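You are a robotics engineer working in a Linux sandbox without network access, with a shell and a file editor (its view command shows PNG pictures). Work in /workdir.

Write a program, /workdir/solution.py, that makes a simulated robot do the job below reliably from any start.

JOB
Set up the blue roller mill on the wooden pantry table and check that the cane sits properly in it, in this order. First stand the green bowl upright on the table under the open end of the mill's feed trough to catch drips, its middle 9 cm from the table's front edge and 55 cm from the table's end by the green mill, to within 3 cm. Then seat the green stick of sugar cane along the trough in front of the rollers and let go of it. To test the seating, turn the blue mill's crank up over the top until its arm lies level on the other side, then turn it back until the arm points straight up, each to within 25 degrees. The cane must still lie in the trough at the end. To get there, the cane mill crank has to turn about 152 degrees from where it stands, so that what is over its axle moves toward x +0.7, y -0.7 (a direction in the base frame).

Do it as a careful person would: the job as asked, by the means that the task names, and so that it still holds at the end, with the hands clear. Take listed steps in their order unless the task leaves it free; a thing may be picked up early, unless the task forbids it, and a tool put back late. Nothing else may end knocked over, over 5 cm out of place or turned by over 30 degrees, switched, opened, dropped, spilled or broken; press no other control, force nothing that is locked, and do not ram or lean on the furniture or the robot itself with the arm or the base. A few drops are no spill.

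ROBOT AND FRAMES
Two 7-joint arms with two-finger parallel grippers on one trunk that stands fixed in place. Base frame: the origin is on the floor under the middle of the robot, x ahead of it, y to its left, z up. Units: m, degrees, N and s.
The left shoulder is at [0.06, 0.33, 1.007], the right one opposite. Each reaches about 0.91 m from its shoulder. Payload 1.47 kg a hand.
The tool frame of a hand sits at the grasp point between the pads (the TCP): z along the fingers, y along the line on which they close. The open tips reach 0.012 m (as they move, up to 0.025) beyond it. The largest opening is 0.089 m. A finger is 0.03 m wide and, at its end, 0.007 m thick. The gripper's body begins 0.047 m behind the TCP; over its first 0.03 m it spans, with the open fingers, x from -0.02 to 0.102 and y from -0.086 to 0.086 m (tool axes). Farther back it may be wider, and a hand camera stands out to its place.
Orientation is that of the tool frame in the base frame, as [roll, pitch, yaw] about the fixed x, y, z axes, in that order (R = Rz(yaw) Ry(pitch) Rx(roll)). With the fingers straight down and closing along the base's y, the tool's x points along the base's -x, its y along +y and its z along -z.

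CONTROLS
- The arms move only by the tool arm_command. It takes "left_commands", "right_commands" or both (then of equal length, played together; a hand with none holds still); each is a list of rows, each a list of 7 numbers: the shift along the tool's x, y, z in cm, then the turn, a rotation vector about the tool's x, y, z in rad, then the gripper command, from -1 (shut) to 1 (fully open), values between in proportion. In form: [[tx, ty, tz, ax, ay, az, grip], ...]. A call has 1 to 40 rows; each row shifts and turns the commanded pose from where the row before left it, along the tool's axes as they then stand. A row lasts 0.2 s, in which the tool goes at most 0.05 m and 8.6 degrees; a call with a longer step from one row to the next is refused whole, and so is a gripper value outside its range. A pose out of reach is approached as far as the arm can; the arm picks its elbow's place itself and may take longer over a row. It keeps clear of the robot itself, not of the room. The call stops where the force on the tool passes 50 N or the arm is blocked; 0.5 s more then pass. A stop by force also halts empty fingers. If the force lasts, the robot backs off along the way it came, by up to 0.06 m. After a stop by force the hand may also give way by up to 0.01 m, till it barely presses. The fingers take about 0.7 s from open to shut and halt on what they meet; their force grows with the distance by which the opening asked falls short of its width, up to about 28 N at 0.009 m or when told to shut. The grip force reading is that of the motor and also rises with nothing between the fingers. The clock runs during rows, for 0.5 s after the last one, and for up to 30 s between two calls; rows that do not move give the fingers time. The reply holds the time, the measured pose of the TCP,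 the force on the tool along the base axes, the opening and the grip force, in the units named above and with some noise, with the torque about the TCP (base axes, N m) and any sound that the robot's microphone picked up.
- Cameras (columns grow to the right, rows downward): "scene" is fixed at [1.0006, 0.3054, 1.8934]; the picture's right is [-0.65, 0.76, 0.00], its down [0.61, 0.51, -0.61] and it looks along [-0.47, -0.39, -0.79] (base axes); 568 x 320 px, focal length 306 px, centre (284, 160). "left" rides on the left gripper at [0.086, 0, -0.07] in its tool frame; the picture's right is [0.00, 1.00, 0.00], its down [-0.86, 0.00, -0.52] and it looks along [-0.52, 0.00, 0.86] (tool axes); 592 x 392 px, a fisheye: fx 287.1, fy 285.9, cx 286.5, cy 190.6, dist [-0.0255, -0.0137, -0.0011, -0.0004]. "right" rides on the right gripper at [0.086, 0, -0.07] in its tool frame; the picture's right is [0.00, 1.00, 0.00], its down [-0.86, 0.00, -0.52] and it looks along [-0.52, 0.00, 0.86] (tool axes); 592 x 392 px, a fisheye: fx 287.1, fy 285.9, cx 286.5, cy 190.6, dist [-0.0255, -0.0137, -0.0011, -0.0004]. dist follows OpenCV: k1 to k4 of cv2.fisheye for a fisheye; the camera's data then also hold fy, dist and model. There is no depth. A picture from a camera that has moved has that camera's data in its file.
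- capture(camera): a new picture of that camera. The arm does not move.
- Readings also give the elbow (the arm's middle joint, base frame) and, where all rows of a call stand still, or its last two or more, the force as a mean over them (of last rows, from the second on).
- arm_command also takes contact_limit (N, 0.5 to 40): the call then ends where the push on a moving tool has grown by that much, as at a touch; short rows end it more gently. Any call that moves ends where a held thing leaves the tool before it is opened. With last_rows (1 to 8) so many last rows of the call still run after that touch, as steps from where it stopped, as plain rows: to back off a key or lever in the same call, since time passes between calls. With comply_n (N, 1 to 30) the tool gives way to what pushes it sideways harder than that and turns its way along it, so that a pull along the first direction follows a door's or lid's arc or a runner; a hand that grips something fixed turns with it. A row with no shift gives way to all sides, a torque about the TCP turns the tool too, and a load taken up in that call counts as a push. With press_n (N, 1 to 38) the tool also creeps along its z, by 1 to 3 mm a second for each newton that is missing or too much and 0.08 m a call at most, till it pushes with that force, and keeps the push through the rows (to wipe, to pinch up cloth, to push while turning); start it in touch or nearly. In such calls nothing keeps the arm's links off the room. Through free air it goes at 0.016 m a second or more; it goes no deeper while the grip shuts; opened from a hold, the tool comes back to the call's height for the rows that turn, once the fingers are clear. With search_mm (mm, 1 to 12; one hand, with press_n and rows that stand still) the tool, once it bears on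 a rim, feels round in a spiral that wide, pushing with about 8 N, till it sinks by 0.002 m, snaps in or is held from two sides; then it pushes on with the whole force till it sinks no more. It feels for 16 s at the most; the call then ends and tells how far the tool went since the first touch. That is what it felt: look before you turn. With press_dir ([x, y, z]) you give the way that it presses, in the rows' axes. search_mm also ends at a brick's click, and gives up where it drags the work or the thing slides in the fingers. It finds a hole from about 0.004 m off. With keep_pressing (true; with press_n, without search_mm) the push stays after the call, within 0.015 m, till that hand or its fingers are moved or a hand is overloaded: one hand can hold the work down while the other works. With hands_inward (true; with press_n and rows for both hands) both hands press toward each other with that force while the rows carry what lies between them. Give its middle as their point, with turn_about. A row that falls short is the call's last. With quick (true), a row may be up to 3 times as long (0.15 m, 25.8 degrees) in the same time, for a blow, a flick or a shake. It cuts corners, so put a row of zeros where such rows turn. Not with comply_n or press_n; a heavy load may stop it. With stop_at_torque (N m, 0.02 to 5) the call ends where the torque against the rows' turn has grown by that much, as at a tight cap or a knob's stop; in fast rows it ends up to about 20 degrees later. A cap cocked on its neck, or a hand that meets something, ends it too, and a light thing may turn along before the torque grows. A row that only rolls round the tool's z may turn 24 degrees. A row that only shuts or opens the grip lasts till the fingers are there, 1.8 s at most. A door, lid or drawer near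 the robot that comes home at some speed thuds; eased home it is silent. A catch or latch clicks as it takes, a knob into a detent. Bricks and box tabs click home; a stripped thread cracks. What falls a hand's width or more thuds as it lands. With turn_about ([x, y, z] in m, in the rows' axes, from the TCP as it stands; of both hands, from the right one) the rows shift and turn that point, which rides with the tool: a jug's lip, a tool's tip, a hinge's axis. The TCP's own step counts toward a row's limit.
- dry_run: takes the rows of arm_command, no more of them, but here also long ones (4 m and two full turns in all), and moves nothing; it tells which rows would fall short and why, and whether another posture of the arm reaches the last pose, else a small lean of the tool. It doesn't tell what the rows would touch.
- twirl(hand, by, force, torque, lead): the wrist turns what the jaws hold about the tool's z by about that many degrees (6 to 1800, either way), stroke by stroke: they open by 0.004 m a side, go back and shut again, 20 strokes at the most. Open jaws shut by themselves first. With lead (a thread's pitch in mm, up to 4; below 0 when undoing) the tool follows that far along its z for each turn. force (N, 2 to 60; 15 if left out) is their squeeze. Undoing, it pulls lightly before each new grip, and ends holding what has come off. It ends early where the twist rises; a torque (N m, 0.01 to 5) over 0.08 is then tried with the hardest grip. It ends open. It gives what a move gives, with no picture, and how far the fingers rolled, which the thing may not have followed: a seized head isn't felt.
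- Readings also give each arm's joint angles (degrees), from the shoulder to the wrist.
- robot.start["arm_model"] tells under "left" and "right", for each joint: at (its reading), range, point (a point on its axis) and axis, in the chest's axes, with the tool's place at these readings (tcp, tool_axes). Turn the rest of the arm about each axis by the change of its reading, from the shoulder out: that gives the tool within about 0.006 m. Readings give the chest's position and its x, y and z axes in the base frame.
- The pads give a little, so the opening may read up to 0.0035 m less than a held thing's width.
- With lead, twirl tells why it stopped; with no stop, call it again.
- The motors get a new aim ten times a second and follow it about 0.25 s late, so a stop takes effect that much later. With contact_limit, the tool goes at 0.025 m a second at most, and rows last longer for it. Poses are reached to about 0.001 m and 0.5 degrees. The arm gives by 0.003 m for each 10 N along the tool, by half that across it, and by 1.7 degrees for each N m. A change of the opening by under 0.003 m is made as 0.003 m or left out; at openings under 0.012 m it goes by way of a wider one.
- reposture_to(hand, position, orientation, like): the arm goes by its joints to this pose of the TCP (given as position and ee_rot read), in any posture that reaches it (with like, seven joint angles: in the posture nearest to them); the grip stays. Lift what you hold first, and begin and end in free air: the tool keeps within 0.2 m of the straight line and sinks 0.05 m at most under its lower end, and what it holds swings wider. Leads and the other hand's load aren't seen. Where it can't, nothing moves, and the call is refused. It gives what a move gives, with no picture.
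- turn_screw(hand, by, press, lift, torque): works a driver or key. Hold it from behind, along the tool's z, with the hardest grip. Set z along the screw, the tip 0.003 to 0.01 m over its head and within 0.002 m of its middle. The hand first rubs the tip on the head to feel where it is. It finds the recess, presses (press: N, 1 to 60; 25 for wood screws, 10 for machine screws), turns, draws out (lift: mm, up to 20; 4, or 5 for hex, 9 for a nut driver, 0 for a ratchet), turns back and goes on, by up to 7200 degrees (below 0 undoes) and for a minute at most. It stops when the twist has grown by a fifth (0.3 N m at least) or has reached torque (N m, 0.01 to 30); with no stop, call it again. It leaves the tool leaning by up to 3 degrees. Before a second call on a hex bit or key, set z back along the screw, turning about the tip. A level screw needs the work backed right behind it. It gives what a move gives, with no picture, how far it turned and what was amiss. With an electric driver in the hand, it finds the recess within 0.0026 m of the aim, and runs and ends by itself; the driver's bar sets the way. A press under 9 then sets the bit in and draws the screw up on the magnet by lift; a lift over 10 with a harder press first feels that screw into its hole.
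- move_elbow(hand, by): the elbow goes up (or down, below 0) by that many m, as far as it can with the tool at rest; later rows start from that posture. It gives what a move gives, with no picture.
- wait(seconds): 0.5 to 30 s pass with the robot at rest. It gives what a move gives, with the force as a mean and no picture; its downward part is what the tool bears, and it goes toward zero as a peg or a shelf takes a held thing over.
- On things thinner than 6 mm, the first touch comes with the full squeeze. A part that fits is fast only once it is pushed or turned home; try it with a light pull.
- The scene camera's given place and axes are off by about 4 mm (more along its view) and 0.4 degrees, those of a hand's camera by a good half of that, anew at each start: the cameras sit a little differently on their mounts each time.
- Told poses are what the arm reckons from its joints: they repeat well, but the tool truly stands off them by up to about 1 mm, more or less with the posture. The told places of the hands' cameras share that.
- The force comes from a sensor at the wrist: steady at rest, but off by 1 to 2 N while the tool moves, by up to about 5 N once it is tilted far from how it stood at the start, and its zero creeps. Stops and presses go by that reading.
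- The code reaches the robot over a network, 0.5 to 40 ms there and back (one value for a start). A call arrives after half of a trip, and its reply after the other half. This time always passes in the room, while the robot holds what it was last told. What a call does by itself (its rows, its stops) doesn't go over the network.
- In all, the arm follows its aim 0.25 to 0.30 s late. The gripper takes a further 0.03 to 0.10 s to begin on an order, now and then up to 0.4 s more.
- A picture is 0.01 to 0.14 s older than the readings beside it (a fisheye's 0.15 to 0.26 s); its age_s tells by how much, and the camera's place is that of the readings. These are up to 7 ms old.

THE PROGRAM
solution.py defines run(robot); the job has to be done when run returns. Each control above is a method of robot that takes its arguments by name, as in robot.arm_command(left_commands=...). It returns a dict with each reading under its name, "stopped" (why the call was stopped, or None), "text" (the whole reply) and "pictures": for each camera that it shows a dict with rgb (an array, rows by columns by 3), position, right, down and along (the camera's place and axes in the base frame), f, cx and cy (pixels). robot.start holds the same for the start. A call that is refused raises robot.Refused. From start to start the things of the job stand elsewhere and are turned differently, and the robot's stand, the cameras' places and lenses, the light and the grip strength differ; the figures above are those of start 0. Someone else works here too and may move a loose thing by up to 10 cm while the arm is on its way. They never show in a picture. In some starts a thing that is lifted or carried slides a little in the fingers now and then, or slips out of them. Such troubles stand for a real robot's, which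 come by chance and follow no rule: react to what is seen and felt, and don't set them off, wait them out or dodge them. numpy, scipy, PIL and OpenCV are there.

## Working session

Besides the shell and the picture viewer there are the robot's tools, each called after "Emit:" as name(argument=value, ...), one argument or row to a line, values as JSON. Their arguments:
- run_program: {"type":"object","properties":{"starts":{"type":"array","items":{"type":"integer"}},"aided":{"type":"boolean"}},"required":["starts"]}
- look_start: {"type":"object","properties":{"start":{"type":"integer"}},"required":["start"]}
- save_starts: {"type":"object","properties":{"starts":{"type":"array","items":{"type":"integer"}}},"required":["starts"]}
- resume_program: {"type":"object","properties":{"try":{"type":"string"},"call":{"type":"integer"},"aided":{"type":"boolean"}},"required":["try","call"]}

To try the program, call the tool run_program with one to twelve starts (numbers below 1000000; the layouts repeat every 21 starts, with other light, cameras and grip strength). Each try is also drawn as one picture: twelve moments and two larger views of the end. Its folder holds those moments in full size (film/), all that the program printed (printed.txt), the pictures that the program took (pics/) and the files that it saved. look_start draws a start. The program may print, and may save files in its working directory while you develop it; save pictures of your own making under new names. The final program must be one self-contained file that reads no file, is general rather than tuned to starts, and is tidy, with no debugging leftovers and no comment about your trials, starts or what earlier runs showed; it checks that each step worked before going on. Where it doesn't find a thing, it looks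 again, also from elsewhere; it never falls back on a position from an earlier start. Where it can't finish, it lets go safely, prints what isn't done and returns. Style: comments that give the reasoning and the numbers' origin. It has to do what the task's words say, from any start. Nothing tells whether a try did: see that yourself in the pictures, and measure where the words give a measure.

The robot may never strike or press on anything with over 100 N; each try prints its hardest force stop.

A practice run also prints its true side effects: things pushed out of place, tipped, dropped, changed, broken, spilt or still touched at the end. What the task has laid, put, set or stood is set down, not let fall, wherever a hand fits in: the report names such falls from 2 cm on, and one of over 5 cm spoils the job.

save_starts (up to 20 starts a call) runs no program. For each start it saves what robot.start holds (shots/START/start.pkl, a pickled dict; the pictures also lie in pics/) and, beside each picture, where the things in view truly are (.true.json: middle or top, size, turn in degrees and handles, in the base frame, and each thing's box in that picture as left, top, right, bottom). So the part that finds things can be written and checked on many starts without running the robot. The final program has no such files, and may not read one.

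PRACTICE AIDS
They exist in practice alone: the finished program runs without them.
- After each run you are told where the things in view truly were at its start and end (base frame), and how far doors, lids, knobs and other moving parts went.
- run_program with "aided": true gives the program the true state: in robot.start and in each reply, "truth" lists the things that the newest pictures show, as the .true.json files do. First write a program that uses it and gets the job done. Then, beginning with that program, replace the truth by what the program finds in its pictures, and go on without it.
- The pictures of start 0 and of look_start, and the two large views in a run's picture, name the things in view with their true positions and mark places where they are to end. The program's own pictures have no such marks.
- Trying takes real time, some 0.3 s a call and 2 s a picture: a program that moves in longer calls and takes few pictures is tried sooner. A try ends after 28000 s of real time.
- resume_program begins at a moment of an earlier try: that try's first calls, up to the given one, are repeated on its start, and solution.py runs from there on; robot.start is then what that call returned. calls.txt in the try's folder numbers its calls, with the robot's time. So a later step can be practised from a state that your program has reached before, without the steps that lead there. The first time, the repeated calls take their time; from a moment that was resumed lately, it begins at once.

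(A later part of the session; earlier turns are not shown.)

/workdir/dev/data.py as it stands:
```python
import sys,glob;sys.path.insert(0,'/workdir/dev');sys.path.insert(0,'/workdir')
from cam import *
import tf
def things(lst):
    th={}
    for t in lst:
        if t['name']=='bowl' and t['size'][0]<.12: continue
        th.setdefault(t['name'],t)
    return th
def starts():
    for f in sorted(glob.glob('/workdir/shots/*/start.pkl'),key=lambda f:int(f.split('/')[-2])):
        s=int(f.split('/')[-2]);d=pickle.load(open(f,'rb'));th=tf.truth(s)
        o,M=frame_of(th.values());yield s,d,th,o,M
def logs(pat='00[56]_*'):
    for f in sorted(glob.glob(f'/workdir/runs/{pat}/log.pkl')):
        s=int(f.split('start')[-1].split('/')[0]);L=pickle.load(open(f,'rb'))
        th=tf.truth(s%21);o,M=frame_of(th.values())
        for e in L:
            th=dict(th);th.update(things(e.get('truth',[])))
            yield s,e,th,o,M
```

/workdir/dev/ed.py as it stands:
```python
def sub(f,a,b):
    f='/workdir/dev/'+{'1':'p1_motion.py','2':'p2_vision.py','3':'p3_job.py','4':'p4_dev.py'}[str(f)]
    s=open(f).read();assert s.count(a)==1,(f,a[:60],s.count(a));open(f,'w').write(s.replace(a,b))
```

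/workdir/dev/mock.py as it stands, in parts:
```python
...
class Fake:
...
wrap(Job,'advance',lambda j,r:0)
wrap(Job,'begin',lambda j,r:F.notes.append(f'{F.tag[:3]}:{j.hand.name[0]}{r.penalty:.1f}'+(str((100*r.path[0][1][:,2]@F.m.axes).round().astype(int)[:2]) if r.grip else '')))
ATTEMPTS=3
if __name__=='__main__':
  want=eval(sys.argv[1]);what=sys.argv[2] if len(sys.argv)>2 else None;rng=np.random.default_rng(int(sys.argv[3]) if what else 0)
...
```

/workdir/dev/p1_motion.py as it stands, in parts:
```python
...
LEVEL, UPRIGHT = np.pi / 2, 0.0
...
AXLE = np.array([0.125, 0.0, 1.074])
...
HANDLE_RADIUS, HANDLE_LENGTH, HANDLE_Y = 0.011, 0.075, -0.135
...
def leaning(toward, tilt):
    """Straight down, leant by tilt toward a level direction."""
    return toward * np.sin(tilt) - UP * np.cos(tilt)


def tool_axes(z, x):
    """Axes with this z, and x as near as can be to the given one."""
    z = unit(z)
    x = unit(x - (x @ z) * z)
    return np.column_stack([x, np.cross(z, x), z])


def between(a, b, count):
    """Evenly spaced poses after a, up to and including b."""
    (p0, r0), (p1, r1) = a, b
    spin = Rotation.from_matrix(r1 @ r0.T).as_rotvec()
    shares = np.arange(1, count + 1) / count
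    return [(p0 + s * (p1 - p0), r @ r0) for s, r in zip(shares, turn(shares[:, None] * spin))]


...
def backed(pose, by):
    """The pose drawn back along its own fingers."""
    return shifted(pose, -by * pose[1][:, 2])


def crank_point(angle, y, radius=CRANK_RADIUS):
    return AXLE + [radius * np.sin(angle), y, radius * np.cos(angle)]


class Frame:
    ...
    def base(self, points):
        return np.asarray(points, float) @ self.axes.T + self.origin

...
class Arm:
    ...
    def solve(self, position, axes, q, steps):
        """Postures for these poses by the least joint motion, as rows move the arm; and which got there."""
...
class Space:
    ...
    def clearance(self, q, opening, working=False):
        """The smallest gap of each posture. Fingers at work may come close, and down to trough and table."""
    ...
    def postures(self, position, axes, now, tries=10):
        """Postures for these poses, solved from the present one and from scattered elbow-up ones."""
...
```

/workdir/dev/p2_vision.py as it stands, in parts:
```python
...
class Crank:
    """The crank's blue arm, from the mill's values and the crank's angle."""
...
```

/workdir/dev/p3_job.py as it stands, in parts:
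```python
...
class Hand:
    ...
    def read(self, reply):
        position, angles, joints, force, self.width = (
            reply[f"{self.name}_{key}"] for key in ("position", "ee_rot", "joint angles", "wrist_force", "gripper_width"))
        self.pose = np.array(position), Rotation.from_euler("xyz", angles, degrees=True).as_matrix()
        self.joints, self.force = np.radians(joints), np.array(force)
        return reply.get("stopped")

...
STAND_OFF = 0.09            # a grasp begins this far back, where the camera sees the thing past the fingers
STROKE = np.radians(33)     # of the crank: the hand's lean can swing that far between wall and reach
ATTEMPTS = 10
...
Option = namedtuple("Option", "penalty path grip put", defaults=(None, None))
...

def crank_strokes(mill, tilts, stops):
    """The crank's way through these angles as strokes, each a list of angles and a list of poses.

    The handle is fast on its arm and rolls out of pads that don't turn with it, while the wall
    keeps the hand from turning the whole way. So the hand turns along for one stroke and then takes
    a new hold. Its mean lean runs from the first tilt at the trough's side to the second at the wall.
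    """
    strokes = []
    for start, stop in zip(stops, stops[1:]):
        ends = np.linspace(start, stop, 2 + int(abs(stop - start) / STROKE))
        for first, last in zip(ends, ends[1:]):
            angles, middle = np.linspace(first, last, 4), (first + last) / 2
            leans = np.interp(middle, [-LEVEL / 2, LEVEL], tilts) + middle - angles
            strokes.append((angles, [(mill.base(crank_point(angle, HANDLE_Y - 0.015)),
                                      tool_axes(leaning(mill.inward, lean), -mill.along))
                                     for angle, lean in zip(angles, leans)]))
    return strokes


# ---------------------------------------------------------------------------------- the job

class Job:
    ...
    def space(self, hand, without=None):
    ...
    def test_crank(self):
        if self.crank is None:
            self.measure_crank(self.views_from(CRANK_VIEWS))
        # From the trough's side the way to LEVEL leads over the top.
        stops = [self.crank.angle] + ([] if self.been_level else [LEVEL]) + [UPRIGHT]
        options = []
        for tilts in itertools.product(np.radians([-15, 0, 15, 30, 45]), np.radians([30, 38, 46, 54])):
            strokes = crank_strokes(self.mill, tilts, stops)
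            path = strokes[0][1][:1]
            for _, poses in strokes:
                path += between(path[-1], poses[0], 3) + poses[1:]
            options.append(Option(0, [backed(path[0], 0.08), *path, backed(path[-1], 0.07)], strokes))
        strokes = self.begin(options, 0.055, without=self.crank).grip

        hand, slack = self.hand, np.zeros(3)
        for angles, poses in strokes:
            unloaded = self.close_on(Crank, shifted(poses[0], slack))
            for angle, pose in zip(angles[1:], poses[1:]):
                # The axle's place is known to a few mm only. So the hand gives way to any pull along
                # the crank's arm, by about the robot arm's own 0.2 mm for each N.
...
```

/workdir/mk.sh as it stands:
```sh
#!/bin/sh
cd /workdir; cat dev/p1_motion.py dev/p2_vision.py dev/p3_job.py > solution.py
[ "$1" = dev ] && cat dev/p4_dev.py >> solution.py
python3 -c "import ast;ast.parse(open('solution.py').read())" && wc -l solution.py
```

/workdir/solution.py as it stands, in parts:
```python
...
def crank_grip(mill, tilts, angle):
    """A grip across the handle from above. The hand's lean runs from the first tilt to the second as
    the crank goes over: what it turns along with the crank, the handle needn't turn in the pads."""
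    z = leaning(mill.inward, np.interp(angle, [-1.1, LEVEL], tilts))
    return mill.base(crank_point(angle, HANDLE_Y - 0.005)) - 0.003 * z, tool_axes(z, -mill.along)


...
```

```bash
cd /workdir && cat > /tmp/a.py <<'E'
import sys;A=sys.argv[1];sys.argv=['x'];exec(open('/workdir/dev/mock.py').read().replace("__name__=='__main__'","False"))
def pose(m,a,t,phi,flip):
    z=leaning(m.inward,t);return m.base(crank_point(a,-.145)),tool_axes(z*np.cos(phi)+m.along*np.sin(phi),flip*(z*np.sin(phi)-m.along*np.cos(phi)))
DISC=[(AXLE+[-x,-.097,-z],AXLE+[x,-.085,z]) for x,z in((.162,.08),(.13,.13),(.08,.162))]
for s,d,th,o,M in starts():
    if s not in eval(A): continue
    F=Fake(d,th,o,M);j=Job(F);j.mill=F.m;j.crank=Crank([*F.m.values,0]);h=j.hands[0];sp=j.space(h,j.crank);sp.boxes=np.r_[np.array(DISC),sp.boxes]
    print('layout',s)
    for flip in(1,-1):
      for phi in(35,45,55,65,75):
        row=[]
        for tl in(-15,0,15,30,45,60,75,90,105,120):
            path=[pose(F.m,a,np.radians(tl)+LEVEL-a,np.radians(phi),flip) for a in np.linspace(np.radians(-62),LEVEL,17)];path=[backed(path[0],.07)]+path
            i,q=sp.postures(path[0][0][None],path[0][1][None],h.joints,30);gap=np.full(len(q),1.);lim=np.full(len(q),9.)
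            for p,R in path:
                if not len(q): break
                a,ok=h.arm.solve(np.tile(p,(len(q),1)),np.tile(R,(len(q),1,1)),q,4);gap=np.minimum(gap,sp.clearance(a,.05,True));ok&=np.abs(a-q).max(1)<.7
                lim=np.minimum(lim,np.minimum(a-h.arm.low,h.arm.high-a).min(1));q=a[ok];gap=gap[ok];lim=lim[ok]
            k=np.argmax(gap+.001*lim) if len(q) else None
            row.append(f'{1000*gap[k]:4.0f}/{np.degrees(lim[k]):2.0f}' if len(q) else '    -  ')
        print(f'{flip:2d} {phi}',*row)
E
export OMP_NUM_THREADS=1 OPENBLAS_NUM_THREADS=1; (python3 /tmp/a.py '(0,13)' > /tmp/m1 & python3 /tmp/a.py '(14,10)' > /tmp/m2; wait); cat /tmp/m1 /tmp/m2
```

```text
layout 0
 1 35     -       -       -       -       -    -55/10     -       -       -       -  
 1 45     -       -     -4/ 7   -9/11  -60/14  -34/ 6  -37/12     -       -       -  
 1 55  -66/16  -47/21  -37/35  -37/30  -17/20    3/ 9  -40/ 6  -40/ 6  -12/ 5  -41/ 8
 1 65  -63/24  -63/34  -63/42  -57/31  -34/19  -26/19  -19/18  -16/20  -22/18  -40/ 8
 1 75  -60/35  -49/22  -47/36  -47/38  -47/29  -47/29  -46/21  -46/19  -47/25  -47/19
-1 35     -       -       -       -       -       -       -       -    -53/10  -57/34
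-1 45     -       -       -       -    -60/15  -34/19   -4/21  -40/22  -61/25  -66/42
-1 55  -66/ 7     -       -       -       -    -34/40   19/40    4/46  -12/47  -41/55
-1 65  -70/ 5     -    -63/13  -57/ 5  -49/ 5  -26/ 9  -19/22  -16/49  -22/64  -40/60
-1 75  -61/19     -    -56/ 9     -       -       -    -46/14  -46/33  -47/51  -47/57
layout 13
 1 35     -       -    -51/24  -36/23  -55/16  -64/ 5  -45/ 5  -29/10     -    -62/ 5
 1 45     -    -49/22    3/33   -9/28  -60/18  -34/10  -23/12  -40/11  -61/ 6  -66/ 7
 1 55     -    -43/28  -37/37  -37/38  -17/30    3/14   19/ 6    4/22  -12/ 8  -41/ 6
 1 65     -    -63/34  -63/40  -57/43  -34/39  -26/34  -19/25  -16/24  -22/17  -40/ 8
 1 75  -62/ 5  -47/ 9  -47/43  -47/44  -47/43  -47/36  -46/30  -46/24  -47/18  -47/12
-1 35     -       -    -66/ 5  -59/ 9  -55/28  -68/30  -29/26  -33/27  -53/37  -57/49
-1 45     -       -    -73/ 5     -    -72/18     -     -4/26  -40/54  -61/53  -66/57
-1 55     -       -    -50/31     -       -       -     19/16    4/43  -12/64  -41/68
-1 65     -       -       -       -       -       -    -19/11  -16/32  -22/50  -40/62
-1 75     -       -       -       -       -       -    -46/ 8  -46/25  -47/42  -47/57
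layout 10
 1 35     -    -31/ 5  -51/11  -36/15  -55/13  -55/ 9     -       -       -       -  
 1 45  -59/11  -35/14    3/24   -9/25  -60/16  -41/ 5  -14/ 5  -40/10  -61/ 7     -  
 1 55  -70/ 8  -38/18  -37/27  -37/30  -17/16    3/14   19/ 6    4/22  -12/10  -41/ 6
 1 65  -62/16  -63/32  -63/29  -57/33  -34/35  -26/32  -19/25  -16/24  -22/19  -40/11
 1 75  -63/ 6  -48/ 5  -47/33  -47/36  -47/37  -47/37  -46/31  -46/27  -47/22  -47/17
-1 35     -       -       -       -    -55/16  -55/15  -21/14  -38/ 9  -55/24  -52/17
-1 45  -69/ 5     -       -       -    -60/37  -35/21   -4/38  -40/42  -61/45  -66/54
-1 55  -64/11  -62/12  -37/11  -56/ 8  -48/37  -52/ 5   19/26    4/55  -12/62  -41/64
-1 65  -71/22     -       -       -    -68/17  -64/ 7  -19/17  -16/39  -22/58  -40/62
-1 75     -       -       -       -       -       -    -46/13  -46/31  -47/48  -47/53
layout 14
 1 35     -    -71/ 5  -51/10  -36/17  -62/ 8  -67/21     -       -       -       -  
 1 45     -    -13/10    3/15   -9/21  -60/27  -47/20  -17/ 7  -55/ 5  -61/ 9  -66/ 5
 1 55  -64/ 9  -32/12  -37/21  -37/26  -17/19    3/19   10/12    4/20     -       -  
 1 65  -60/17  -63/22  -63/26  -57/31  -34/33  -26/22  -19/23  -16/21  -22/20  -40/ 7
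 1 75  -67/ 5  -51/ 5  -47/27  -47/35  -47/35  -47/36  -46/33  -46/12  -47/22  -47/ 8
-1 35     -    -72/ 5  -65/ 5     -    -59/ 6     -    -23/19  -45/41  -50/ 9  -48/29
-1 45     -       -    -75/23  -68/13  -60/22     -     -4/22  -40/45  -61/52  -66/54
-1 55     -       -       -    -75/23  -66/21  -70/10   19/19    4/42  -12/58  -41/60
-1 65  -71/ 5  -69/ 5     -    -63/ 5     -    -61/15  -19/17  -16/35  -22/53  -40/53
-1 75  -69/ 5  -69/ 5     -    -68/ 6  -62/15  -62/17  -46/15  -46/32  -47/46  -47/46
```

```bash
cd /workdir && cat > /tmp/a.py <<'E'
import sys;A=sys.argv[1];sys.argv=['x'];exec(open('/workdir/dev/mock.py').read().replace("__name__=='__main__'","False"))
def pose(m,a,t,phi):
    z=leaning(m.inward,t);return m.base(crank_point(a,-.145)),tool_axes(z*np.cos(phi)+m.along*np.sin(phi),-m.along)
DISC=[(AXLE+[-x,-.097,-z],AXLE+[x,-.085,z]) for x,z in((.162,.08),(.13,.13),(.08,.162))]
def mk(m,phi,S,t0,t1):
    path=[];stops=[np.radians(-62),LEVEL,0]
    for a,b in zip(stops,stops[1:]):
        ends=np.linspace(a,b,2+int(abs(b-a)/S))
        for f,l in zip(ends,ends[1:]):
            hi=max(f,l);tl=np.interp(hi,[-.3,LEVEL],[t0,t1]);P=[pose(m,x,tl+hi-x,phi) for x in np.linspace(f,l,6)]
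            path+=(between(path[-1],P[0],4) if path else [backed(P[0],.07),P[0]])+P[1:]
    return path+[backed(path[-1],.07)]
for s,d,th,o,M in starts():
    if s not in eval(A): continue
    F=Fake(d,th,o,M);j=Job(F);j.mill=F.m;j.crank=Crank([*F.m.values,0]);h=j.hands[0];sp=j.space(h,j.crank);sp.boxes=np.r_[np.array(DISC),sp.boxes]
    print('layout',s)
    for S in(52,92):
      for phi in(20,30,40,50):
        T=list(itertools.product((-45,-30,-15,0,15,30),(0,15,30,45)));P=[mk(F.m,*np.radians([phi,S,*t])) for t in T]
        pos=np.array([[p for p,_ in x] for x in P]);ax=np.array([[r for _,r in x] for x in P])
        i,q=sp.postures(pos[:,0],ax[:,0],h.joints,16);gap=np.full(len(q),1.);lim=np.full(len(q),9.)
        for k in range(pos.shape[1]):
            if not len(q): break
            a,ok=h.arm.solve(pos[i,k],ax[i,k],q,4);gap=np.minimum(gap,sp.clearance(a,.05,True));ok&=(np.abs(a-q).max(1)<.7)&(gap>0)
            lim=np.minimum(lim,np.minimum(a-h.arm.low,h.arm.high-a).min(1));q=a[ok];gap=gap[ok];lim=lim[ok];i=i[ok]
        o_=np.argsort(-(np.minimum(gap,.04)+.03*np.minimum(lim,.4)));seen=[]
        for k in o_:
            if i[k] not in [x for x,_ in seen]: seen.append((i[k],f'{T[i[k]]}{1000*gap[k]:.0f}/{np.degrees(lim[k]):.0f}'))
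        print(f'S{S} phi{phi}',len(seen),*[x for _,x in seen[:5]])
E
export OMP_NUM_THREADS=1 OPENBLAS_NUM_THREADS=1; (python3 /tmp/a.py '(0,13,2)' > /tmp/m1 & python3 /tmp/a.py '(14,10,8)' > /tmp/m2; wait); cat /tmp/m1 /tmp/m2
```

```text
layout 0
S52 phi20 0
S52 phi30 1 (15, 15)1/16
S52 phi40 5 (15, 45)23/25 (0, 30)9/39 (-15, 30)3/45 (-15, 15)2/26 (0, 15)2/32
S52 phi50 2 (0, 45)9/30 (15, 45)9/22
S92 phi20 0
S92 phi30 0
S92 phi40 1 (15, 30)22/9
S92 phi50 1 (30, 45)7/10
layout 2
S52 phi20 1 (15, 15)17/13
S52 phi30 10 (0, 45)35/34 (-15, 45)35/44 (15, 45)35/23 (0, 30)35/34 (15, 30)34/23
S52 phi40 11 (0, 45)31/28 (30, 45)33/12 (15, 30)22/19 (-15, 45)16/34 (0, 30)14/29
S52 phi50 4 (30, 45)9/24 (-15, 45)9/35 (0, 45)9/26 (15, 45)9/18
S92 phi20 0
S92 phi30 2 (15, 30)35/7 (0, 30)35/7
S92 phi40 2 (15, 30)14/10 (30, 30)8/11
S92 phi50 3 (30, 45)9/11 (15, 45)9/10 (-15, 45)7/12
layout 13
S52 phi20 5 (0, 45)16/32 (15, 15)17/22 (0, 30)17/22 (30, 15)17/16 (30, 30)17/13
S52 phi30 7 (0, 30)33/32 (0, 15)33/30 (15, 45)35/16 (15, 15)33/16 (30, 15)23/21
S52 phi40 11 (0, 45)33/28 (-15, 45)33/29 (15, 45)33/18 (30, 45)33/8 (0, 30)22/30
S52 phi50 6 (-15, 45)9/42 (-30, 45)9/48 (0, 45)9/31 (15, 45)9/26 (30, 45)9/20
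S92 phi20 0
S92 phi30 0
S92 phi40 3 (-15, 30)22/12 (0, 45)2/7 (30, 45)1/9
S92 phi50 2 (30, 45)9/14 (15, 45)2/12
layout 8
S52 phi20 9 (0, 15)17/31 (0, 45)17/29 (-15, 45)16/40 (15, 0)17/21 (15, 15)16/21
S52 phi30 11 (-30, 45)35/45 (-30, 30)35/43 (0, 45)35/26 (-15, 15)33/37 (0, 15)33/27
S52 phi40 8 (0, 45)33/23 (0, 15)20/24 (-15, 15)18/35 (-15, 45)16/35 (15, 15)18/13
S52 phi50 4 (-15, 45)9/34 (0, 45)9/27 (15, 45)9/19 (30, 45)9/16
S92 phi20 4 (0, 0)17/11 (0, 15)17/8 (15, 0)14/5 (15, 15)0/7
S92 phi30 1 (0, 0)13/6
S92 phi40 0
S92 phi50 1 (-15, 45)6/8
layout 10
S52 phi20 9 (0, 15)17/30 (0, 45)17/29 (-15, 45)16/40 (15, 0)17/21 (15, 15)16/21
S52 phi30 10 (-30, 45)35/45 (-30, 30)35/43 (0, 45)35/26 (0, 15)33/27 (-15, 15)33/37
S52 phi40 8 (0, 45)33/23 (0, 15)20/24 (-15, 15)18/35 (-15, 45)15/35 (15, 15)18/13
S52 phi50 4 (-15, 45)9/34 (0, 45)9/23 (15, 45)9/19 (30, 45)9/16
S92 phi20 4 (0, 0)17/11 (0, 15)17/7 (15, 0)14/5 (15, 15)0/7
S92 phi30 1 (0, 0)13/6
S92 phi40 0
S92 phi50 1 (-15, 45)6/8
layout 14
S52 phi20 10 (-30, 15)17/37 (-45, 30)17/26 (-45, 45)17/26 (0, 30)16/19 (15, 15)17/13
S52 phi30 19 (-15, 45)35/27 (-45, 45)35/24 (-15, 30)35/33 (-45, 30)35/33 (-45, 15)33/36
S52 phi40 19 (0, 45)33/24 (-30, 45)33/41 (-15, 45)33/33 (15, 45)33/15 (-45, 45)28/45
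S52 phi50 6 (0, 45)9/26 (-30, 45)9/38 (-15, 45)9/32 (-45, 45)9/45 (15, 45)9/18
S92 phi20 1 (-15, 0)17/13
S92 phi30 3 (-30, 0)10/21 (-15, 30)13/7 (0, 0)5/6
S92 phi40 4 (-15, 30)22/11 (-45, 15)16/18 (-15, 45)18/9 (0, 15)13/8
S92 phi50 3 (-15, 45)9/13 (0, 45)9/9 (15, 45)9/5
```

```bash
cd /workdir && python3 - <<'E'
import sys;sys.path.insert(0,'dev')
from ed import sub
s=open('dev/p3_job.py').read()
a=s.index("def crank_strokes(");b=s.index("# ---------------------------------------------------------------------------------- the job")
s=s[:a]+'''def crank_grip(mill, angle, tilt, slant):
    """A grip across the handle, tilted toward the wall and slanting in from the handle's free end."""
    z = leaning(mill.inward, tilt) * np.cos(slant) + mill.along * np.sin(slant)
    return mill.base(crank_point(angle, HANDLE_Y - 0.01)), tool_axes(z, -mill.along)


def crank_strokes(mill, stops, tilts, slant):
    """The crank's way through these angles as strokes, each a list of angles and a list of poses.

    The handle is fast on its arm and rolls out of pads that don't turn with it, while the room keeps
    the hand from turning the whole way. So the hand turns along for one stroke and then takes a new
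    hold. A stroke's least tilt runs from the first given one before the top to the second at the wall.
    """
    strokes = []
    for start, stop in zip(stops, stops[1:]):
        ends = np.linspace(start, stop, 2 + int(abs(stop - start) / STROKE))
        for first, last in zip(ends, ends[1:]):
            angles, farthest = np.linspace(first, last, 5), max(first, last)
            least = np.interp(farthest, [-0.3, LEVEL], tilts)
            strokes.append((angles, [crank_grip(mill, angle, least + farthest - angle, slant) for angle in angles]))
    return strokes


'''+s[b:]
open('dev/p3_job.py','w').write(s)
sub(3,"""        for tilts in itertools.product(np.radians([-15, 0, 15, 30, 45]), np.radians([30, 38, 46, 54])):
            strokes = crank_strokes(self.mill, tilts, stops)
""","""        for *tilts, slant in np.radians(list(itertools.product((-15, 0, 15, 30), (15, 30, 45), (24, 30, 36, 42)))):
            strokes = crank_strokes(self.mill, stops, tilts, slant)
""")
sub(3,"STROKE = np.radians(33) ","STROKE = np.radians(40) ")
sub(3,"Option(0, [backed(path[0], 0.08)","Option(slant, [backed(path[0], 0.08)")
E
sed -i "s/^wrap(Job,'begin'/wrap(Space,'choose',lambda s,r:r and F.tag[:3] in('tes','sea') and F.notes.append(f'c{r[0]:.1f}'))\nwrap(Job,'begin'/" dev/mock.py
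export OMP_NUM_THREADS=1 OPENBLAS_NUM_THREADS=1; (python3 dev/mock.py 'range(0,10)' > /tmp/m1 & python3 dev/mock.py 'range(10,20)' > /tmp/m2; wait); cat /tmp/m1 /tmp/m2 | sed 's/ B.*Done//; s/sur:r0.0 //'
```

```text
0 sta:r0.0[36 10] c3.8 sea:r1.2[ 0 50] c3.7 tes:r0.6[65 59] mea:r2.0 gap {'sur': 101, 'sta': 22, 'sea': 17, 'tes': 42, 'mea': 111} 12s
1 sta:l0.6[51 14] c4.3 sea:r1.2[ 0 50] c3.6 tes:r0.6[65 59] mea:r2.0 gap {'sur': 89, 'sta': 40, 'sea': 12, 'tes': 38, 'mea': 104} 10s
2 sta:r0.0[32 19] c3.3 sea:r1.1[ 0 37] c3.5 tes:r0.5[69 50] mea:r2.0 gap {'sur': 92, 'sta': 33, 'sea': 24, 'tes': 40, 'mea': 110} 12s
3 sta:r0.0[36 10] c3.4 sea:r1.1[ 0 37] c3.5 tes:r0.5[69 50] mea:r2.0 gap {'sur': 92, 'sta': 33, 'sea': 24, 'tes': 40, 'mea': 110} 8s
4 sta:r0.0[36 10] c3.4 sea:r1.1[ 0 37] c3.5 tes:r0.5[69 50] mea:r2.0 gap {'sur': 92, 'sta': 36, 'sea': 24, 'tes': 40, 'mea': 110} 8s
5 sta:r0.0[37  0] c3.2 sea:r1.1[ 0 37] c3.5 tes:r0.4[73 41] mea:r2.0 gap {'sur': 91, 'sta': 36, 'sea': 20, 'tes': 28, 'mea': 111} 14s
6 sta:r0.0[36 10] c3.8 sea:r1.2[ 0 50] c3.7 tes:r0.6[65 59] short:test_c mea:r2.0 gap {'sur': 101, 'sta': 29, 'sea': 17, 'tes': 38, 'mea': 110} 12s
7 sta:r0.0[37  0] c3.2 sea:r1.1[ 0 37] c4.0 tes:r0.4[73 41] mea:r2.0 gap {'sur': 99, 'sta': 22, 'sea': 23, 'tes': 39, 'mea': 111} 13s
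8 sta:r0.0[36 10] c3.3 sea:r1.2[ 0 50] tes:r0.4[73 41] mea:r0.8 gap {'sur': 120, 'sta': 32, 'sea': 17, 'tes': 32, 'mea': 96} 9s
9 sta:r0.0[32 19] c3.3 sea:r1.1[ 0 37] c3.5 tes:r0.5[69 50] mea:r2.0 gap {'sur': 92, 'sta': 31, 'sea': 21, 'tes': 40, 'mea': 110} 8s
10 sta:r0.0[36 10] c3.1 sea:r1.1[ 0 37] c3.4 tes:r0.4[56 41] mea:r0.8 gap {'sur': 120, 'sta': 38, 'sea': 18, 'tes': 34, 'mea': 111} 9s
11 sta:r0.0[32 19] c3.3 sea:r1.1[ 0 37] c3.5 tes:r0.5[69 50] mea:r2.0 gap {'sur': 92, 'sta': 37, 'sea': 24, 'tes': 40, 'mea': 110} 9s
12 sta:r0.0[32 19] c3.3 sea:r1.1[ 0 37] c3.5 tes:r0.5[69 50] mea:r2.0 gap {'sur': 92, 'sta': 30, 'sea': 24, 'tes': 40, 'mea': 110} 9s
13 sta:r0.0[36 10] c2.7 sea:r1.1[ 0 37] c3.8 tes:r0.5[69 50] mea:r0.6 gap {'sur': 140, 'sta': 36, 'sea': 28, 'tes': 30, 'mea': 121} 9s
14 sta:r0.0[37  0] c2.9 sea:r1.1[ 0 37] c3.8 tes:r0.6[32 59] mea:r0.0 gap {'sur': 142, 'sta': 35, 'sea': 21, 'tes': 57, 'mea': 120} 8s
15 sta:r0.0[36 10] c3.1 sea:r1.1[ 0 37] c3.4 tes:r0.4[73 41] mea:r0.8 gap {'sur': 119, 'sta': 37, 'sea': 28, 'tes': 34, 'mea': 105} 7s
16 sta:r0.0[36 10] c3.4 sea:r1.1[ 0 37] c3.5 tes:r0.5[69 50] mea:r2.0 gap {'sur': 92, 'sta': 34, 'sea': 24, 'tes': 40, 'mea': 110} 14s
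17 sta:r0.0[32 19] c3.5 sea:r1.1[ 0 37] tes:r0.5[69 50] mea:r2.0 gap {'sur': 98, 'sta': 33, 'sea': 29, 'tes': 39, 'mea': 111} 13s
18 sta:r0.0[37  0] c3.3 sea:r1.1[ 0 37] c3.5 tes:r0.5[69 50] mea:r2.0 gap {'sur': 92, 'sta': 28, 'sea': 21, 'tes': 40, 'mea': 110} 13s
19 sta:r0.0[ 36 -10] c3.0 sea:r1.1[ 0 37] c3.4 tes:r0.4[73 41] mea:r0.8 gap {'sur': 120, 'sta': 23, 'sea': 25, 'tes': 35, 'mea': 110} 8s
```

```bash
cd /workdir && ./mk.sh dev
cat > dev/sum.sh <<'E'
#!/bin/bash
# sum.sh RUNPREFIX : compact per-start summary
for d in $(ls -d runs/$1_start* | sort -V); do echo "== $d"; grep -E "FAILED|REFUSED|Traceback|Error|^ survey|^ stand_bowl|^ seat_cane|^ lower|^ measure_crank|leant|thud|sound|left the|slid|slip" $d/log.txt | cut -c1-${2:-170}; grep " pic" $d/log.txt | tail -1; done
E
chmod +x dev/sum.sh
```

```text
1241 solution.py
```

Emit:
run_program(
  starts=[21,22,27,35,34,29],
  aided=true,
)

```text
start 21: the program ran to its end; ended at 181 s after 113 calls; force stops 0; side effects: none; picture: runs/009_start21/film.png
truly, at the start (base frame, m): bowl middle [0.78, -0.084, 0.868], turned 138.0 degrees; pantry table top [0.556, -0.457, 0.84], turned -45.0 degrees; piece of sugar cane middle [0.752, 0.054, 0.853], turned -135.0 degrees; cane mill trough top [0.694, -0.199, 1.027], turned -45.0 degrees; cane mill crank middle [0.627, -0.299, 1.128], turned to 118.0 degrees (shut 0.0, open 360.0)
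truly, at the end (base frame, m): bowl middle [0.617, -0.122, 0.868], turned 122.0 degrees; pantry table top [0.556, -0.457, 0.84], turned -45.0 degrees; piece of sugar cane middle [0.7, -0.204, 1.04], turned 135.0 degrees; cane mill trough top [0.694, -0.199, 1.027], turned -45.0 degrees; cane mill crank middle [0.698, -0.37, 1.188], turned to 179.6 degrees (shut 0.0, open 360.0); upper cane roller middle [0.782, -0.287, 1.074], turned to -179.6 degrees (shut 0.0, open 360.0); lower cane roller middle [0.782, -0.287, 1.006], turned to 179.6 degrees (shut 0.0, open 360.0); walnut middle [0.461, -0.28, 0.856], turned -48.0 degrees; bar glass middle [0.782, -0.287, 0.887], turned -45.0 degrees; wooden nut dish middle [0.45, -0.308, 0.856], turned -45.0 degrees; walnut middle [0.457, -0.325, 0.857], turned -56.0 degrees
truly, parts that move: cane mill crank turns from 0 (shut) to 360 (open) degrees: 118 at the start, 117.1 to 269.3 on the way, 179.6 at the end; upper cane roller turns from 0 (shut) to 360 (open) degrees: -118 at the start, -269.3 to -117.1 on the way, -179.6 at the end; lower cane roller turns from 0 (shut) to 360 (open) degrees: 118 at the start, 117.1 to 269.3 on the way, 179.6 at the end; corn mill crank turns from 0 (shut) to 360 (open) degrees: 0 at the start, 0 to 0 on the way, 0 at the end; nut cracker lever turns from -100 (shut) to 0 (open) degrees: -100 at the start, -100 to -100 on the way, -100 at the end
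Done: the bowl stands in its place, the cane lies in the trough, the crank went over and back.
t 181.3

start 22: the program ran to its end; ended at 217 s after 135 calls; force stops 0; side effects: none; picture: runs/009_start22/film.png
truly, at the start (base frame, m): bowl middle [0.858, -0.062, 0.868], turned 125.0 degrees; pantry table top [0.556, -0.457, 0.84], turned -45.0 degrees; piece of sugar cane middle [0.752, 0.054, 0.853], turned -135.0 degrees; cane mill trough top [0.694, -0.198, 1.027], turned -45.0 degrees; cane mill crank middle [0.627, -0.299, 1.128], turned to 118.0 degrees (shut 0.0, open 360.0)
truly, at the end (base frame, m): bowl middle [0.614, -0.127, 0.868], turned 95.0 degrees; pantry table top [0.556, -0.457, 0.84], turned -45.0 degrees; piece of sugar cane middle [0.699, -0.205, 1.04], turned 134.0 degrees; cane mill trough top [0.694, -0.198, 1.027], turned -45.0 degrees; cane mill crank middle [0.7, -0.371, 1.188], turned to 180.6 degrees (shut 0.0, open 360.0); upper cane roller middle [0.782, -0.287, 1.074], turned to -180.6 degrees (shut 0.0, open 360.0); lower cane roller middle [0.782, -0.287, 1.006], turned to 180.6 degrees (shut 0.0, open 360.0); walnut middle [0.461, -0.28, 0.856], turned -48.0 degrees; bar glass middle [0.782, -0.287, 0.887], turned -45.0 degrees; wooden nut dish middle [0.45, -0.308, 0.856], turned -45.0 degrees; walnut middle [0.457, -0.325, 0.857], turned -56.0 degrees
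truly, parts that move: cane mill crank turns from 0 (shut) to 360 (open) degrees: 118 at the start, 117.6 to 269.9 on the way, 180.6 at the end; upper cane roller turns from 0 (shut) to 360 (open) degrees: -118 at the start, -269.9 to -117.6 on the way, -180.6 at the end; lower cane roller turns from 0 (shut) to 360 (open) degrees: 118 at the start, 117.6 to 269.9 on the way, 180.6 at the end; corn mill crank turns from 0 (shut) to 360 (open) degrees: 0 at the start, 0 to 0 on the way, 0 at the end; nut cracker lever turns from -100 (shut) to 0 (open) degrees: -100 at the start, -100 to -100 on the way, -100 at the end
Done: the bowl stands in its place, the cane lies in the trough, the crank went over and back.
t 216.8 ['the bowl met something on its way']

start 27: the program ran to its end; ended at 305 s after 183 calls; force stops 0; side effects: bowl was let fall 3 cm into its place; picture: runs/009_start27/film.png
truly, at the start (base frame, m): bowl middle [0.81, -0.089, 0.868], turned -118.0 degrees; pantry table top [0.556, -0.457, 0.84], turned -45.0 degrees; piece of sugar cane middle [0.752, 0.054, 0.853], turned -135.0 degrees; cane mill trough top [0.694, -0.198, 1.027], turned -45.0 degrees; cane mill crank middle [0.627, -0.299, 1.128], turned to 118.0 degrees (shut 0.0, open 360.0)
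truly, at the end (base frame, m): bowl middle [0.902, -0.102, 0.868], turned -120.0 degrees; pantry table top [0.556, -0.457, 0.84], turned -45.0 degrees; piece of sugar cane middle [0.752, 0.054, 0.853], turned -135.0 degrees; cane mill trough top [0.694, -0.198, 1.027], turned -45.0 degrees; cane mill crank middle [0.627, -0.299, 1.128], turned to 118.0 degrees (shut 0.0, open 360.0); bar glass middle [0.782, -0.287, 0.887], turned -45.0 degrees; lower cane roller middle [0.782, -0.287, 1.006], turned to 118.0 degrees (shut 0.0, open 360.0); bowl middle [1.033, 0.028, 0.868], turned -45.0 degrees; corn mill crank middle [1.04, -0.135, 0.971], turned to 0.0 degrees (shut 0.0, open 360.0); upper cane roller middle [0.782, -0.287, 1.074], turned to -118.0 degrees (shut 0.0, open 360.0); beaker with dried maize middle [0.956, 0.189, 0.875], turned -15.0 degrees; walnut middle [0.461, -0.28, 0.856], turned -48.0 degrees; wooden nut dish middle [0.45, -0.308, 0.856], turned -45.0 degrees; walnut middle [0.457, -0.325, 0.857], turned -56.0 degrees
truly, parts that move: cane mill crank turns from 0 (shut) to 360 (open) degrees: 118 at the start, 118 to 118 on the way, 118 at the end; upper cane roller turns from 0 (shut) to 360 (open) degrees: -118 at the start, -118 to -118 on the way, -118 at the end; lower cane roller turns from 0 (shut) to 360 (open) degrees: 118 at the start, 118 to 118 on the way, 118 at the end; corn mill crank turns from 0 (shut) to 360 (open) degrees: 0 at the start, 0 to 0 on the way, 0 at the end
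Not done: standing the bowl under the trough, seating the cane, turning the crank over and back. Last trouble: the bowl isn't in the hand.
t 305.0 ["the bowl isn't in the hand", "the bowl isn't in the hand", "the bowl isn't in the hand", "the bowl isn't in the hand", "the bowl isn't in the hand", "the bowl isn't where it was", "the bowl isn't in the hand", "the bowl isn't in the hand", "the bowl isn't in the hand", "the bowl isn't in the hand"]

start 35: the program ran to its end; ended at 179 s after 112 calls; force stops 0; side effects: none; picture: runs/009_start35/film.png
truly, at the start (base frame, m): bowl middle [0.473, -0.694, 0.868], turned -21.0 degrees; pantry table top [0.02, -0.716, 0.84], turned -90.0 degrees; piece of sugar cane middle [0.52, -0.494, 0.853], turned 180.0 degrees; cane mill trough top [0.3, -0.631, 1.027], turned -90.0 degrees; cane mill crank middle [0.182, -0.655, 1.128], turned to 118.0 degrees (shut 0.0, open 360.0)
truly, at the end (base frame, m): bowl middle [0.294, -0.52, 0.868], turned -20.0 degrees; pantry table top [0.02, -0.716, 0.84], turned -90.0 degrees; piece of sugar cane middle [0.3, -0.644, 1.04], turned 90.0 degrees; cane mill trough top [0.3, -0.631, 1.027], turned -90.0 degrees; cane mill crank middle [0.182, -0.755, 1.188], turned to 179.7 degrees (shut 0.0, open 360.0); upper cane roller middle [0.3, -0.756, 1.074], turned to -179.7 degrees (shut 0.0, open 360.0); lower cane roller middle [0.3, -0.756, 1.006], turned to 179.7 degrees (shut 0.0, open 360.0); walnut middle [0.078, -0.524, 0.856], turned -93.0 degrees; wooden nut dish middle [0.05, -0.536, 0.856], turned -90.0 degrees; walnut middle [0.043, -0.553, 0.857], turned -101.0 degrees
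truly, parts that move: cane mill crank turns from 0 (shut) to 360 (open) degrees: 118 at the start, 118 to 270.1 on the way, 179.7 at the end; upper cane roller turns from 0 (shut) to 360 (open) degrees: -118 at the start, -270.1 to -118 on the way, -179.7 at the end; lower cane roller turns from 0 (shut) to 360 (open) degrees: 118 at the start, 118 to 270.1 on the way, 179.7 at the end; corn mill crank turns from 0 (shut) to 360 (open) degrees: 0 at the start, 0 to 0 on the way, 0 at the end; nut cracker lever turns from -100 (shut) to 0 (open) degrees: -100 at the start, -100 to -100 on the way, -100 at the end
Done: the bowl stands in its place, the cane lies in the trough, the crank went over and back.
t 179.2

start 34: the program ran to its end; ended at 181 s after 112 calls; force stops 0; side effects: none; picture: runs/009_start34/film.png
truly, at the start (base frame, m): bowl middle [0.76, -0.258, 0.868], turned -161.0 degrees; pantry table top [0.45, -0.633, 0.84], turned -45.0 degrees; piece of sugar cane middle [0.646, -0.122, 0.853], turned -135.0 degrees; cane mill trough top [0.588, -0.375, 1.027], turned -45.0 degrees; cane mill crank middle [0.521, -0.476, 1.128], turned to 118.0 degrees (shut 0.0, open 360.0)
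truly, at the end (base frame, m): bowl middle [0.514, -0.301, 0.868], turned -177.0 degrees; pantry table top [0.45, -0.633, 0.84], turned -45.0 degrees; piece of sugar cane middle [0.596, -0.382, 1.04], turned 135.0 degrees; cane mill trough top [0.588, -0.375, 1.027], turned -45.0 degrees; cane mill crank middle [0.592, -0.546, 1.188], turned to 179.4 degrees (shut 0.0, open 360.0); upper cane roller middle [0.676, -0.464, 1.074], turned to -179.4 degrees (shut 0.0, open 360.0); lower cane roller middle [0.676, -0.464, 1.006], turned to 179.4 degrees (shut 0.0, open 360.0); walnut middle [0.355, -0.457, 0.856], turned -48.0 degrees; bar glass middle [0.676, -0.464, 0.887], turned -45.0 degrees; wooden nut dish middle [0.344, -0.485, 0.856], turned -45.0 degrees; walnut middle [0.351, -0.502, 0.857], turned -56.0 degrees; walnut middle [0.315, -0.5, 0.857], turned -44.0 degrees
truly, parts that move: cane mill crank turns from 0 (shut) to 360 (open) degrees: 118 at the start, 117.2 to 268.5 on the way, 179.4 at the end; upper cane roller turns from 0 (shut) to 360 (open) degrees: -118 at the start, -268.5 to -117.2 on the way, -179.4 at the end; lower cane roller turns from 0 (shut) to 360 (open) degrees: 118 at the start, 117.2 to 268.5 on the way, 179.4 at the end; corn mill crank turns from 0 (shut) to 360 (open) degrees: 0 at the start, 0 to 0 on the way, 0 at the end; nut cracker lever turns from -100 (shut) to 0 (open) degrees: -100 at the start, -100 to -100 on the way, -100 at the end
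Done: the bowl stands in its place, the cane lies in the trough, the crank went over and back.
t 181.1

start 29: the program ran to its end; ended at 204 s after 124 calls; force stops 0; side effects: none; picture: runs/009_start29/film.png
truly, at the start (base frame, m): bowl middle [0.749, -0.217, 0.868], turned 1.0 degrees; pantry table top [0.45, -0.563, 0.84], turned -45.0 degrees; piece of sugar cane middle [0.646, -0.052, 0.853], turned -135.0 degrees; cane mill trough top [0.588, -0.305, 1.027], turned -45.0 degrees; cane mill crank middle [0.521, -0.405, 1.128], turned to 118.0 degrees (shut 0.0, open 360.0)
truly, at the end (base frame, m): bowl middle [0.508, -0.229, 0.868], turned 15.0 degrees; pantry table top [0.45, -0.563, 0.84], turned -45.0 degrees; piece of sugar cane middle [0.595, -0.312, 1.04], turned 135.0 degrees; cane mill trough top [0.588, -0.305, 1.027], turned -45.0 degrees; cane mill crank middle [0.592, -0.476, 1.188], turned to 179.5 degrees (shut 0.0, open 360.0); upper cane roller middle [0.676, -0.393, 1.074], turned to -179.5 degrees (shut 0.0, open 360.0); lower cane roller middle [0.676, -0.393, 1.006], turned to 179.5 degrees (shut 0.0, open 360.0); walnut middle [0.355, -0.386, 0.856], turned -48.0 degrees; bar glass middle [0.676, -0.393, 0.887], turned -45.0 degrees; wooden nut dish middle [0.344, -0.414, 0.856], turned -45.0 degrees; walnut middle [0.351, -0.431, 0.857], turned -56.0 degrees
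truly, parts that move: cane mill crank turns from 0 (shut) to 360 (open) degrees: 118 at the start, 118 to 269.8 on the way, 179.5 at the end; upper cane roller turns from 0 (shut) to 360 (open) degrees: -118 at the start, -269.8 to -118 on the way, -179.5 at the end; lower cane roller turns from 0 (shut) to 360 (open) degrees: 118 at the start, 118 to 269.8 on the way, 179.5 at the end; corn mill crank turns from 0 (shut) to 360 (open) degrees: 0 at the start, 0 to 0 on the way, 0 at the end; nut cracker lever turns from -100 (shut) to 0 (open) degrees: -100 at the start, -100 to -100 on the way, -100 at the end
Done: the bowl stands in its place, the cane lies in the trough, the crank went over and back.
t 204.2 ["the bowl isn't where it was"]
```

```bash
cd /workdir; grep -v "^ choose\|^ route" runs/009_start27/log.txt | cut -c1-260 | head -75; echo; grep -v "^ choose\|^ route" runs/009_start22/log.txt | cut -c1-330 | sed -n 6,32p
```

```text
survey
  #1 pic0 scene t=0.0 B[  5 159 868]t0 C[-137  219  853]y-90h31 K-62.0
  #2 rep r t=4.0 p [-147    8 1198] F [0.1 0.1 0.2] w 0.0887  
 begin right pen 0.00 z[ 11.  16. -98.] q[  22.   22.    6.   52.   -6.   95. -108.] (0.1s)
  #4 pic1 right t=5.0 B[  5 159 868]t0 C[-137  219  853]y-90h31 K-62.0
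 survey mill[ 2.  -1.1] -0.2 place[-107.5   -1.1] bowl [  2 158 896]ax[  0   0 100] cane [-139  220  853]ax[  0 100   0] (2.9s)
stand_bowl
  #5 rep r t=10.6 p [-93 134 984] F [ 0.1 -0.3 -0.3] w 0.0887  
  #6 arm r t=12.4 p [-93 133 984] F [-0.2 -0.2 -0.1] w 0.0403  
 begin right pen 0.00 z[ 36.  10. -93.] q[ 25.  47.  10.  51. -27.  73. -23.] (2.5s)
  #8 pic2 right t=13.4 B[  5 159 868]t0 C[-137  219  853]y-90h31 K-62.0
  #9 arm r t=15.6 p [-80 137 957] F [ 0.3  0.3 -0.5] w 0.0403  
  #11 pic3 right t=16.6 B[  5 159 868]t0 C[-137  219  853]y-90h31 K-62.0
  #12 arm r t=18.4 p [-73 139 938] F [ 0.2  0.1 -0.2] w 0.04  
  #14 pic4 right t=19.4 B[  5 159 868]t0 C[-137  219  853]y-90h31 K-62.0
  #15 arm r t=22.0 p [-58 143 901] F [-0.2  0.2 -0.2] w 0.04  
  #16 arm r t=23.8 p [-58 142 901] F [-0.3 -0.  -0.2] w 0.0029  
FAILED the bowl isn't in the hand
  #17 arm r t=25.3 p [-58 142 901] F [-0.3 -0.  -0.3] w 0.0229  
  #18 arm r t=28.3 p [-81 137 957] F [ 0.   0.  -0.3] w 0.0229  
survey
  #19 rep r t=29.9 p [-131  135 1024] F [ 0.3 -0.3  0.3] w 0.0229  
  #20 rep r t=31.9 p [-145    9 1200] F [ 0.1  0.  -0.3] w 0.0229  
  #21 arm r t=33.9 p [-145    9 1200] F [-0.1  0.1  0.1] w 0.0887  
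 begin right pen 0.00 z[ 11.  16. -98.] q[  19.   23.   11.   50.   -8.   96. -107.] (0.5s)
  #23 pic5 right t=34.9 B[  6 158 868]t0 C[-137  219  853]y-90h31 K-62.0
 survey mill[ 2.  -1.1] -0.2 place[-107.5   -1.1] bowl [  2 157 896]ax[  0   0 100] cane [-139  221  853]ax[  0 100   0] (1.7s)
stand_bowl
  #24 rep r t=42.7 p [-94 132 984] F [-0.2  0.4  0.1] w 0.0887  
  #25 arm r t=44.5 p [-93 132 984] F [-0.1  0.1  0. ] w 0.04  
 begin right pen 0.00 z[ 36.  10. -93.] q[ 30.  46.  -1.  52. -19.  72. -26.] (4.2s)
  #27 pic6 right t=45.5 B[  6 158 868]t0 C[-137  219  853]y-90h31 K-62.0
  #28 arm r t=47.6 p [-80 136 956] F [-0.1 -0.1 -0.5] w 0.04  
  #30 pic7 right t=48.6 B[  6 158 868]t0 C[-137  219  853]y-90h31 K-62.0
  #31 arm r t=50.2 p [-72 138 938] F [-0.1 -0.1 -0.3] w 0.04  
  #33 pic8 right t=51.2 B[  6 158 868]t0 C[-137  219  853]y-90h31 K-62.0
  #34 arm r t=53.8 p [-58 142 900] F [ 0.1  0.1 -0.7] w 0.04  
  #35 arm r t=55.6 p [-58 142 900] F [ 0.3 -0.4 -0.3] w 0.0029  
FAILED the bowl isn't in the hand
  #36 arm r t=57.1 p [-58 142 900] F [ 0.2  0.2 -0.2] w 0.0229  
  #37 arm r t=60.1 p [-79 136 956] F [ 0.1  0.2 -0.4] w 0.0229  
survey
  #38 rep r t=63.0 p [-207   70 1154] F [ 0.1  0.1 -0.1] w 0.0229  
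  #39 rep r t=64.7 p [-145   10 1200] F [-0.3 -0.1  0.1] w 0.0229  
  #40 arm r t=67.5 p [-145    9 1201] F [-0.3  0.1  0. ] w 0.0887  
 begin right pen 0.00 z[ 11.  16. -98.] q[  17.   23.   13.   50.   -9.   96. -107.] (0.8s)
  #42 pic9 right t=68.5 B[  6 157 868]t0 C[-137  219  853]y-90h31 K-62.0
 survey mill[ 2.  -1.1] -0.2 place[-107.5   -1.1] bowl [  2 156 896]ax[  0   0 100] cane [-139  220  853]ax[  0 100   0] (2.0s)
stand_bowl
  #43 rep r t=76.9 p [-94 131 984] F [ 0.2 -0.2 -0.3] w 0.0887  
  #44 arm r t=78.7 p [-93 131 984] F [ 0.1 -0.3 -0.5] w 0.04  
 begin right pen 0.00 z[ 36.  10. -93.] q[ 31.  46.  -2.  52. -18.  71. -26.] (4.5s)
  #46 pic10 right t=79.7 B[  6 157 868]t0 C[-137  219  853]y-90h31 K-62.0
  #47 arm r t=81.7 p [-80 135 957] F [-0.1 -0.4 -0.3] w 0.04  
  #49 pic11 right t=82.7 B[  6 157 868]t0 C[-137  219  853]y-90h31 K-62.0
  #50 arm r t=84.4 p [-71 137 938] F [-0.   0.1 -0.3] w 0.04  
  #52 pic12 right t=85.4 B[  6 157 868]t0 C[-137  219  853]y-90h31 K-62.0
  #53 arm r t=88.0 p [-57 141 900] F [-0.2 -0.1 -0.5] w 0.04  
  #54 arm r t=89.8 p [-58 140 901] F [ 0.2 -0.4 -0.6] w 0.0029  
FAILED the bowl isn't in the hand
  #55 arm r t=91.3 p [-57 141 901] F [-0.1 -0.1 -0.4] w 0.0229  
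  #56 arm r t=94.3 p [-79 135 956] F [ 0.   0.  -0.4] w 0.0229  
survey
  #57 rep r t=96.3 p [-165  122 1078] F [-0.2  0.2 -0.2] w 0.0229  
  #58 rep r t=98.1 p [-145    8 1201] F [0.1 0.2 0.1] w 0.0229  
  #59 arm r t=99.8 p [-145    9 1200] F [ 0.2  0.1 -0.1] w 0.0887  
 begin right pen 0.00 z[ 11.  16. -98.] q[  23.   23.    4.   51.   -4.   96. -109.] (0.7s)
  #61 pic13 right t=100.8 B[  6 157 868]t0 C[-137  219  853]y-90h31 K-62.0
 survey mill[ 2.  -1.1] -0.2 place[-107.5   -1.1] bowl [  3 156 896]ax[  0   0 100] cane [-139  221  853]ax[  0 100   0] (1.7s)
stand_bowl
  #62 rep r t=108.3 p [-93 131 984] F [-0.4  0.4 -0.5] w 0.0887  
  #63 arm r t=110.0 p [-93 131 984] F [-0.1  0.4 -0.2] w 0.0397  
 begin right pen 0.00 z[ 36.  10. -93.] q[ 29.  46.   1.  53. -21.  71. -25.] (3.9s)
  #65 pic14 right t=111.0 B[  6 157 868]t0 C[-137  219  853]y-90h31 K-62.0
  #66 arm r t=113.3 p [-80 135 956] F [ 0.3  0.1 -0.2] w 0.0397  

 survey mill[-1.7 -3.1] -0.1 place[-108.4   -6.7] bowl [ 13 206 896]ax[  0   0 100] cane [-141  216  853]ax[  0 100   0] (4.3s)
stand_bowl
  #5 rep r t=11.9 p [-109  110 1109] F [-0.7  0.8  0. ] w 0.0887  
  #6 rep r t=13.3 p [-73 157 986] F [-0.5  0.5  0.5] w 0.0887  
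  #7 arm r t=15.9 p [-73 156 984] F [-0.5  1.1  0.4] w 0.04  
 begin right pen 0.00 z[ 32.  19. -93.] q[ 19.  53.  21.  43. -34.  72. -38.] (2.4s)
  #9 pic2 right t=16.9 B[ 20 212 868]t0 C[-137  219  853]y-90h31 K-62.0
  #10 arm r t=19.2 p [-61 169 955] F [-0.3  0.4  0.7] w 0.04  
  #12 pic3 right t=20.2 B[ 20 212 868]t0 C[-137  219  853]y-90h31 K-62.0
  #13 arm r t=22.0 p [-54 172 936] F [-0.5  0.6  0.3] w 0.04  
  #15 pic4 right t=23.0 B[ 20 212 868]t0 C[-137  219  853]y-90h31 K-62.0
  #16 arm r t=25.9 p [-40 178 898] F [-0.3  1.1  0.6] w 0.04  
  #17 arm r t=27.7 p [-40 178 900] F [1.3 1.1 2.9] w 0.0073  
 take [ 15 212 896]ax[  0   0 100] (1.4s)
  #18 arm r t=28.4 p [-40 178 900] F [1.4 1.  2.9] w 0.0073  
FAILED the bowl met something on its way
  #19 arm r t=29.5 p [-40 178 900] F [0.7 1.3 2.2] w 0.0073 stopped in row 3 (right hand): the force on the tool changed by as much as was asked; the commanded pose now lies on the row's line, as far along as the tool got ["stopped in row 3 (right hand): the force on the tool changed by as much as was asked; the commanded pose n
 lower -0.6 (0.0s)
  #20 arm r t=31.0 p [-40 178 900] F [-0.4  0.6  0. ] w 0.0275  
  #21 arm r t=34.0 p [-59 167 956] F [-0.8  0.7  0.4] w 0.0275  
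survey
  #22 rep r t=36.1 p [-149    7 1201] F [-0.2  0.1 -0.2] w 0.0275  
  #23 arm r t=38.3 p [-148    7 1201] F [-0.3  0.4 -0.2] w 0.0887  
 begin right pen 0.00 z[ 11.  16. -98.] q[  20.   22.    9.   51.   -7.   96. -108.] (0.1s)
  #25 pic5 right t=39.3 B[ 18 210 868]t0 C[-137  219  853]y-90h31 K-62.0
 survey mill[-1.7 -3.1] -0.1 place[-108.4   -6.7] bowl [ 11 205 896]ax[  0   0 100] cane [-140  217  853]ax[  0 100   0] (0.9s)
stand_bowl
```

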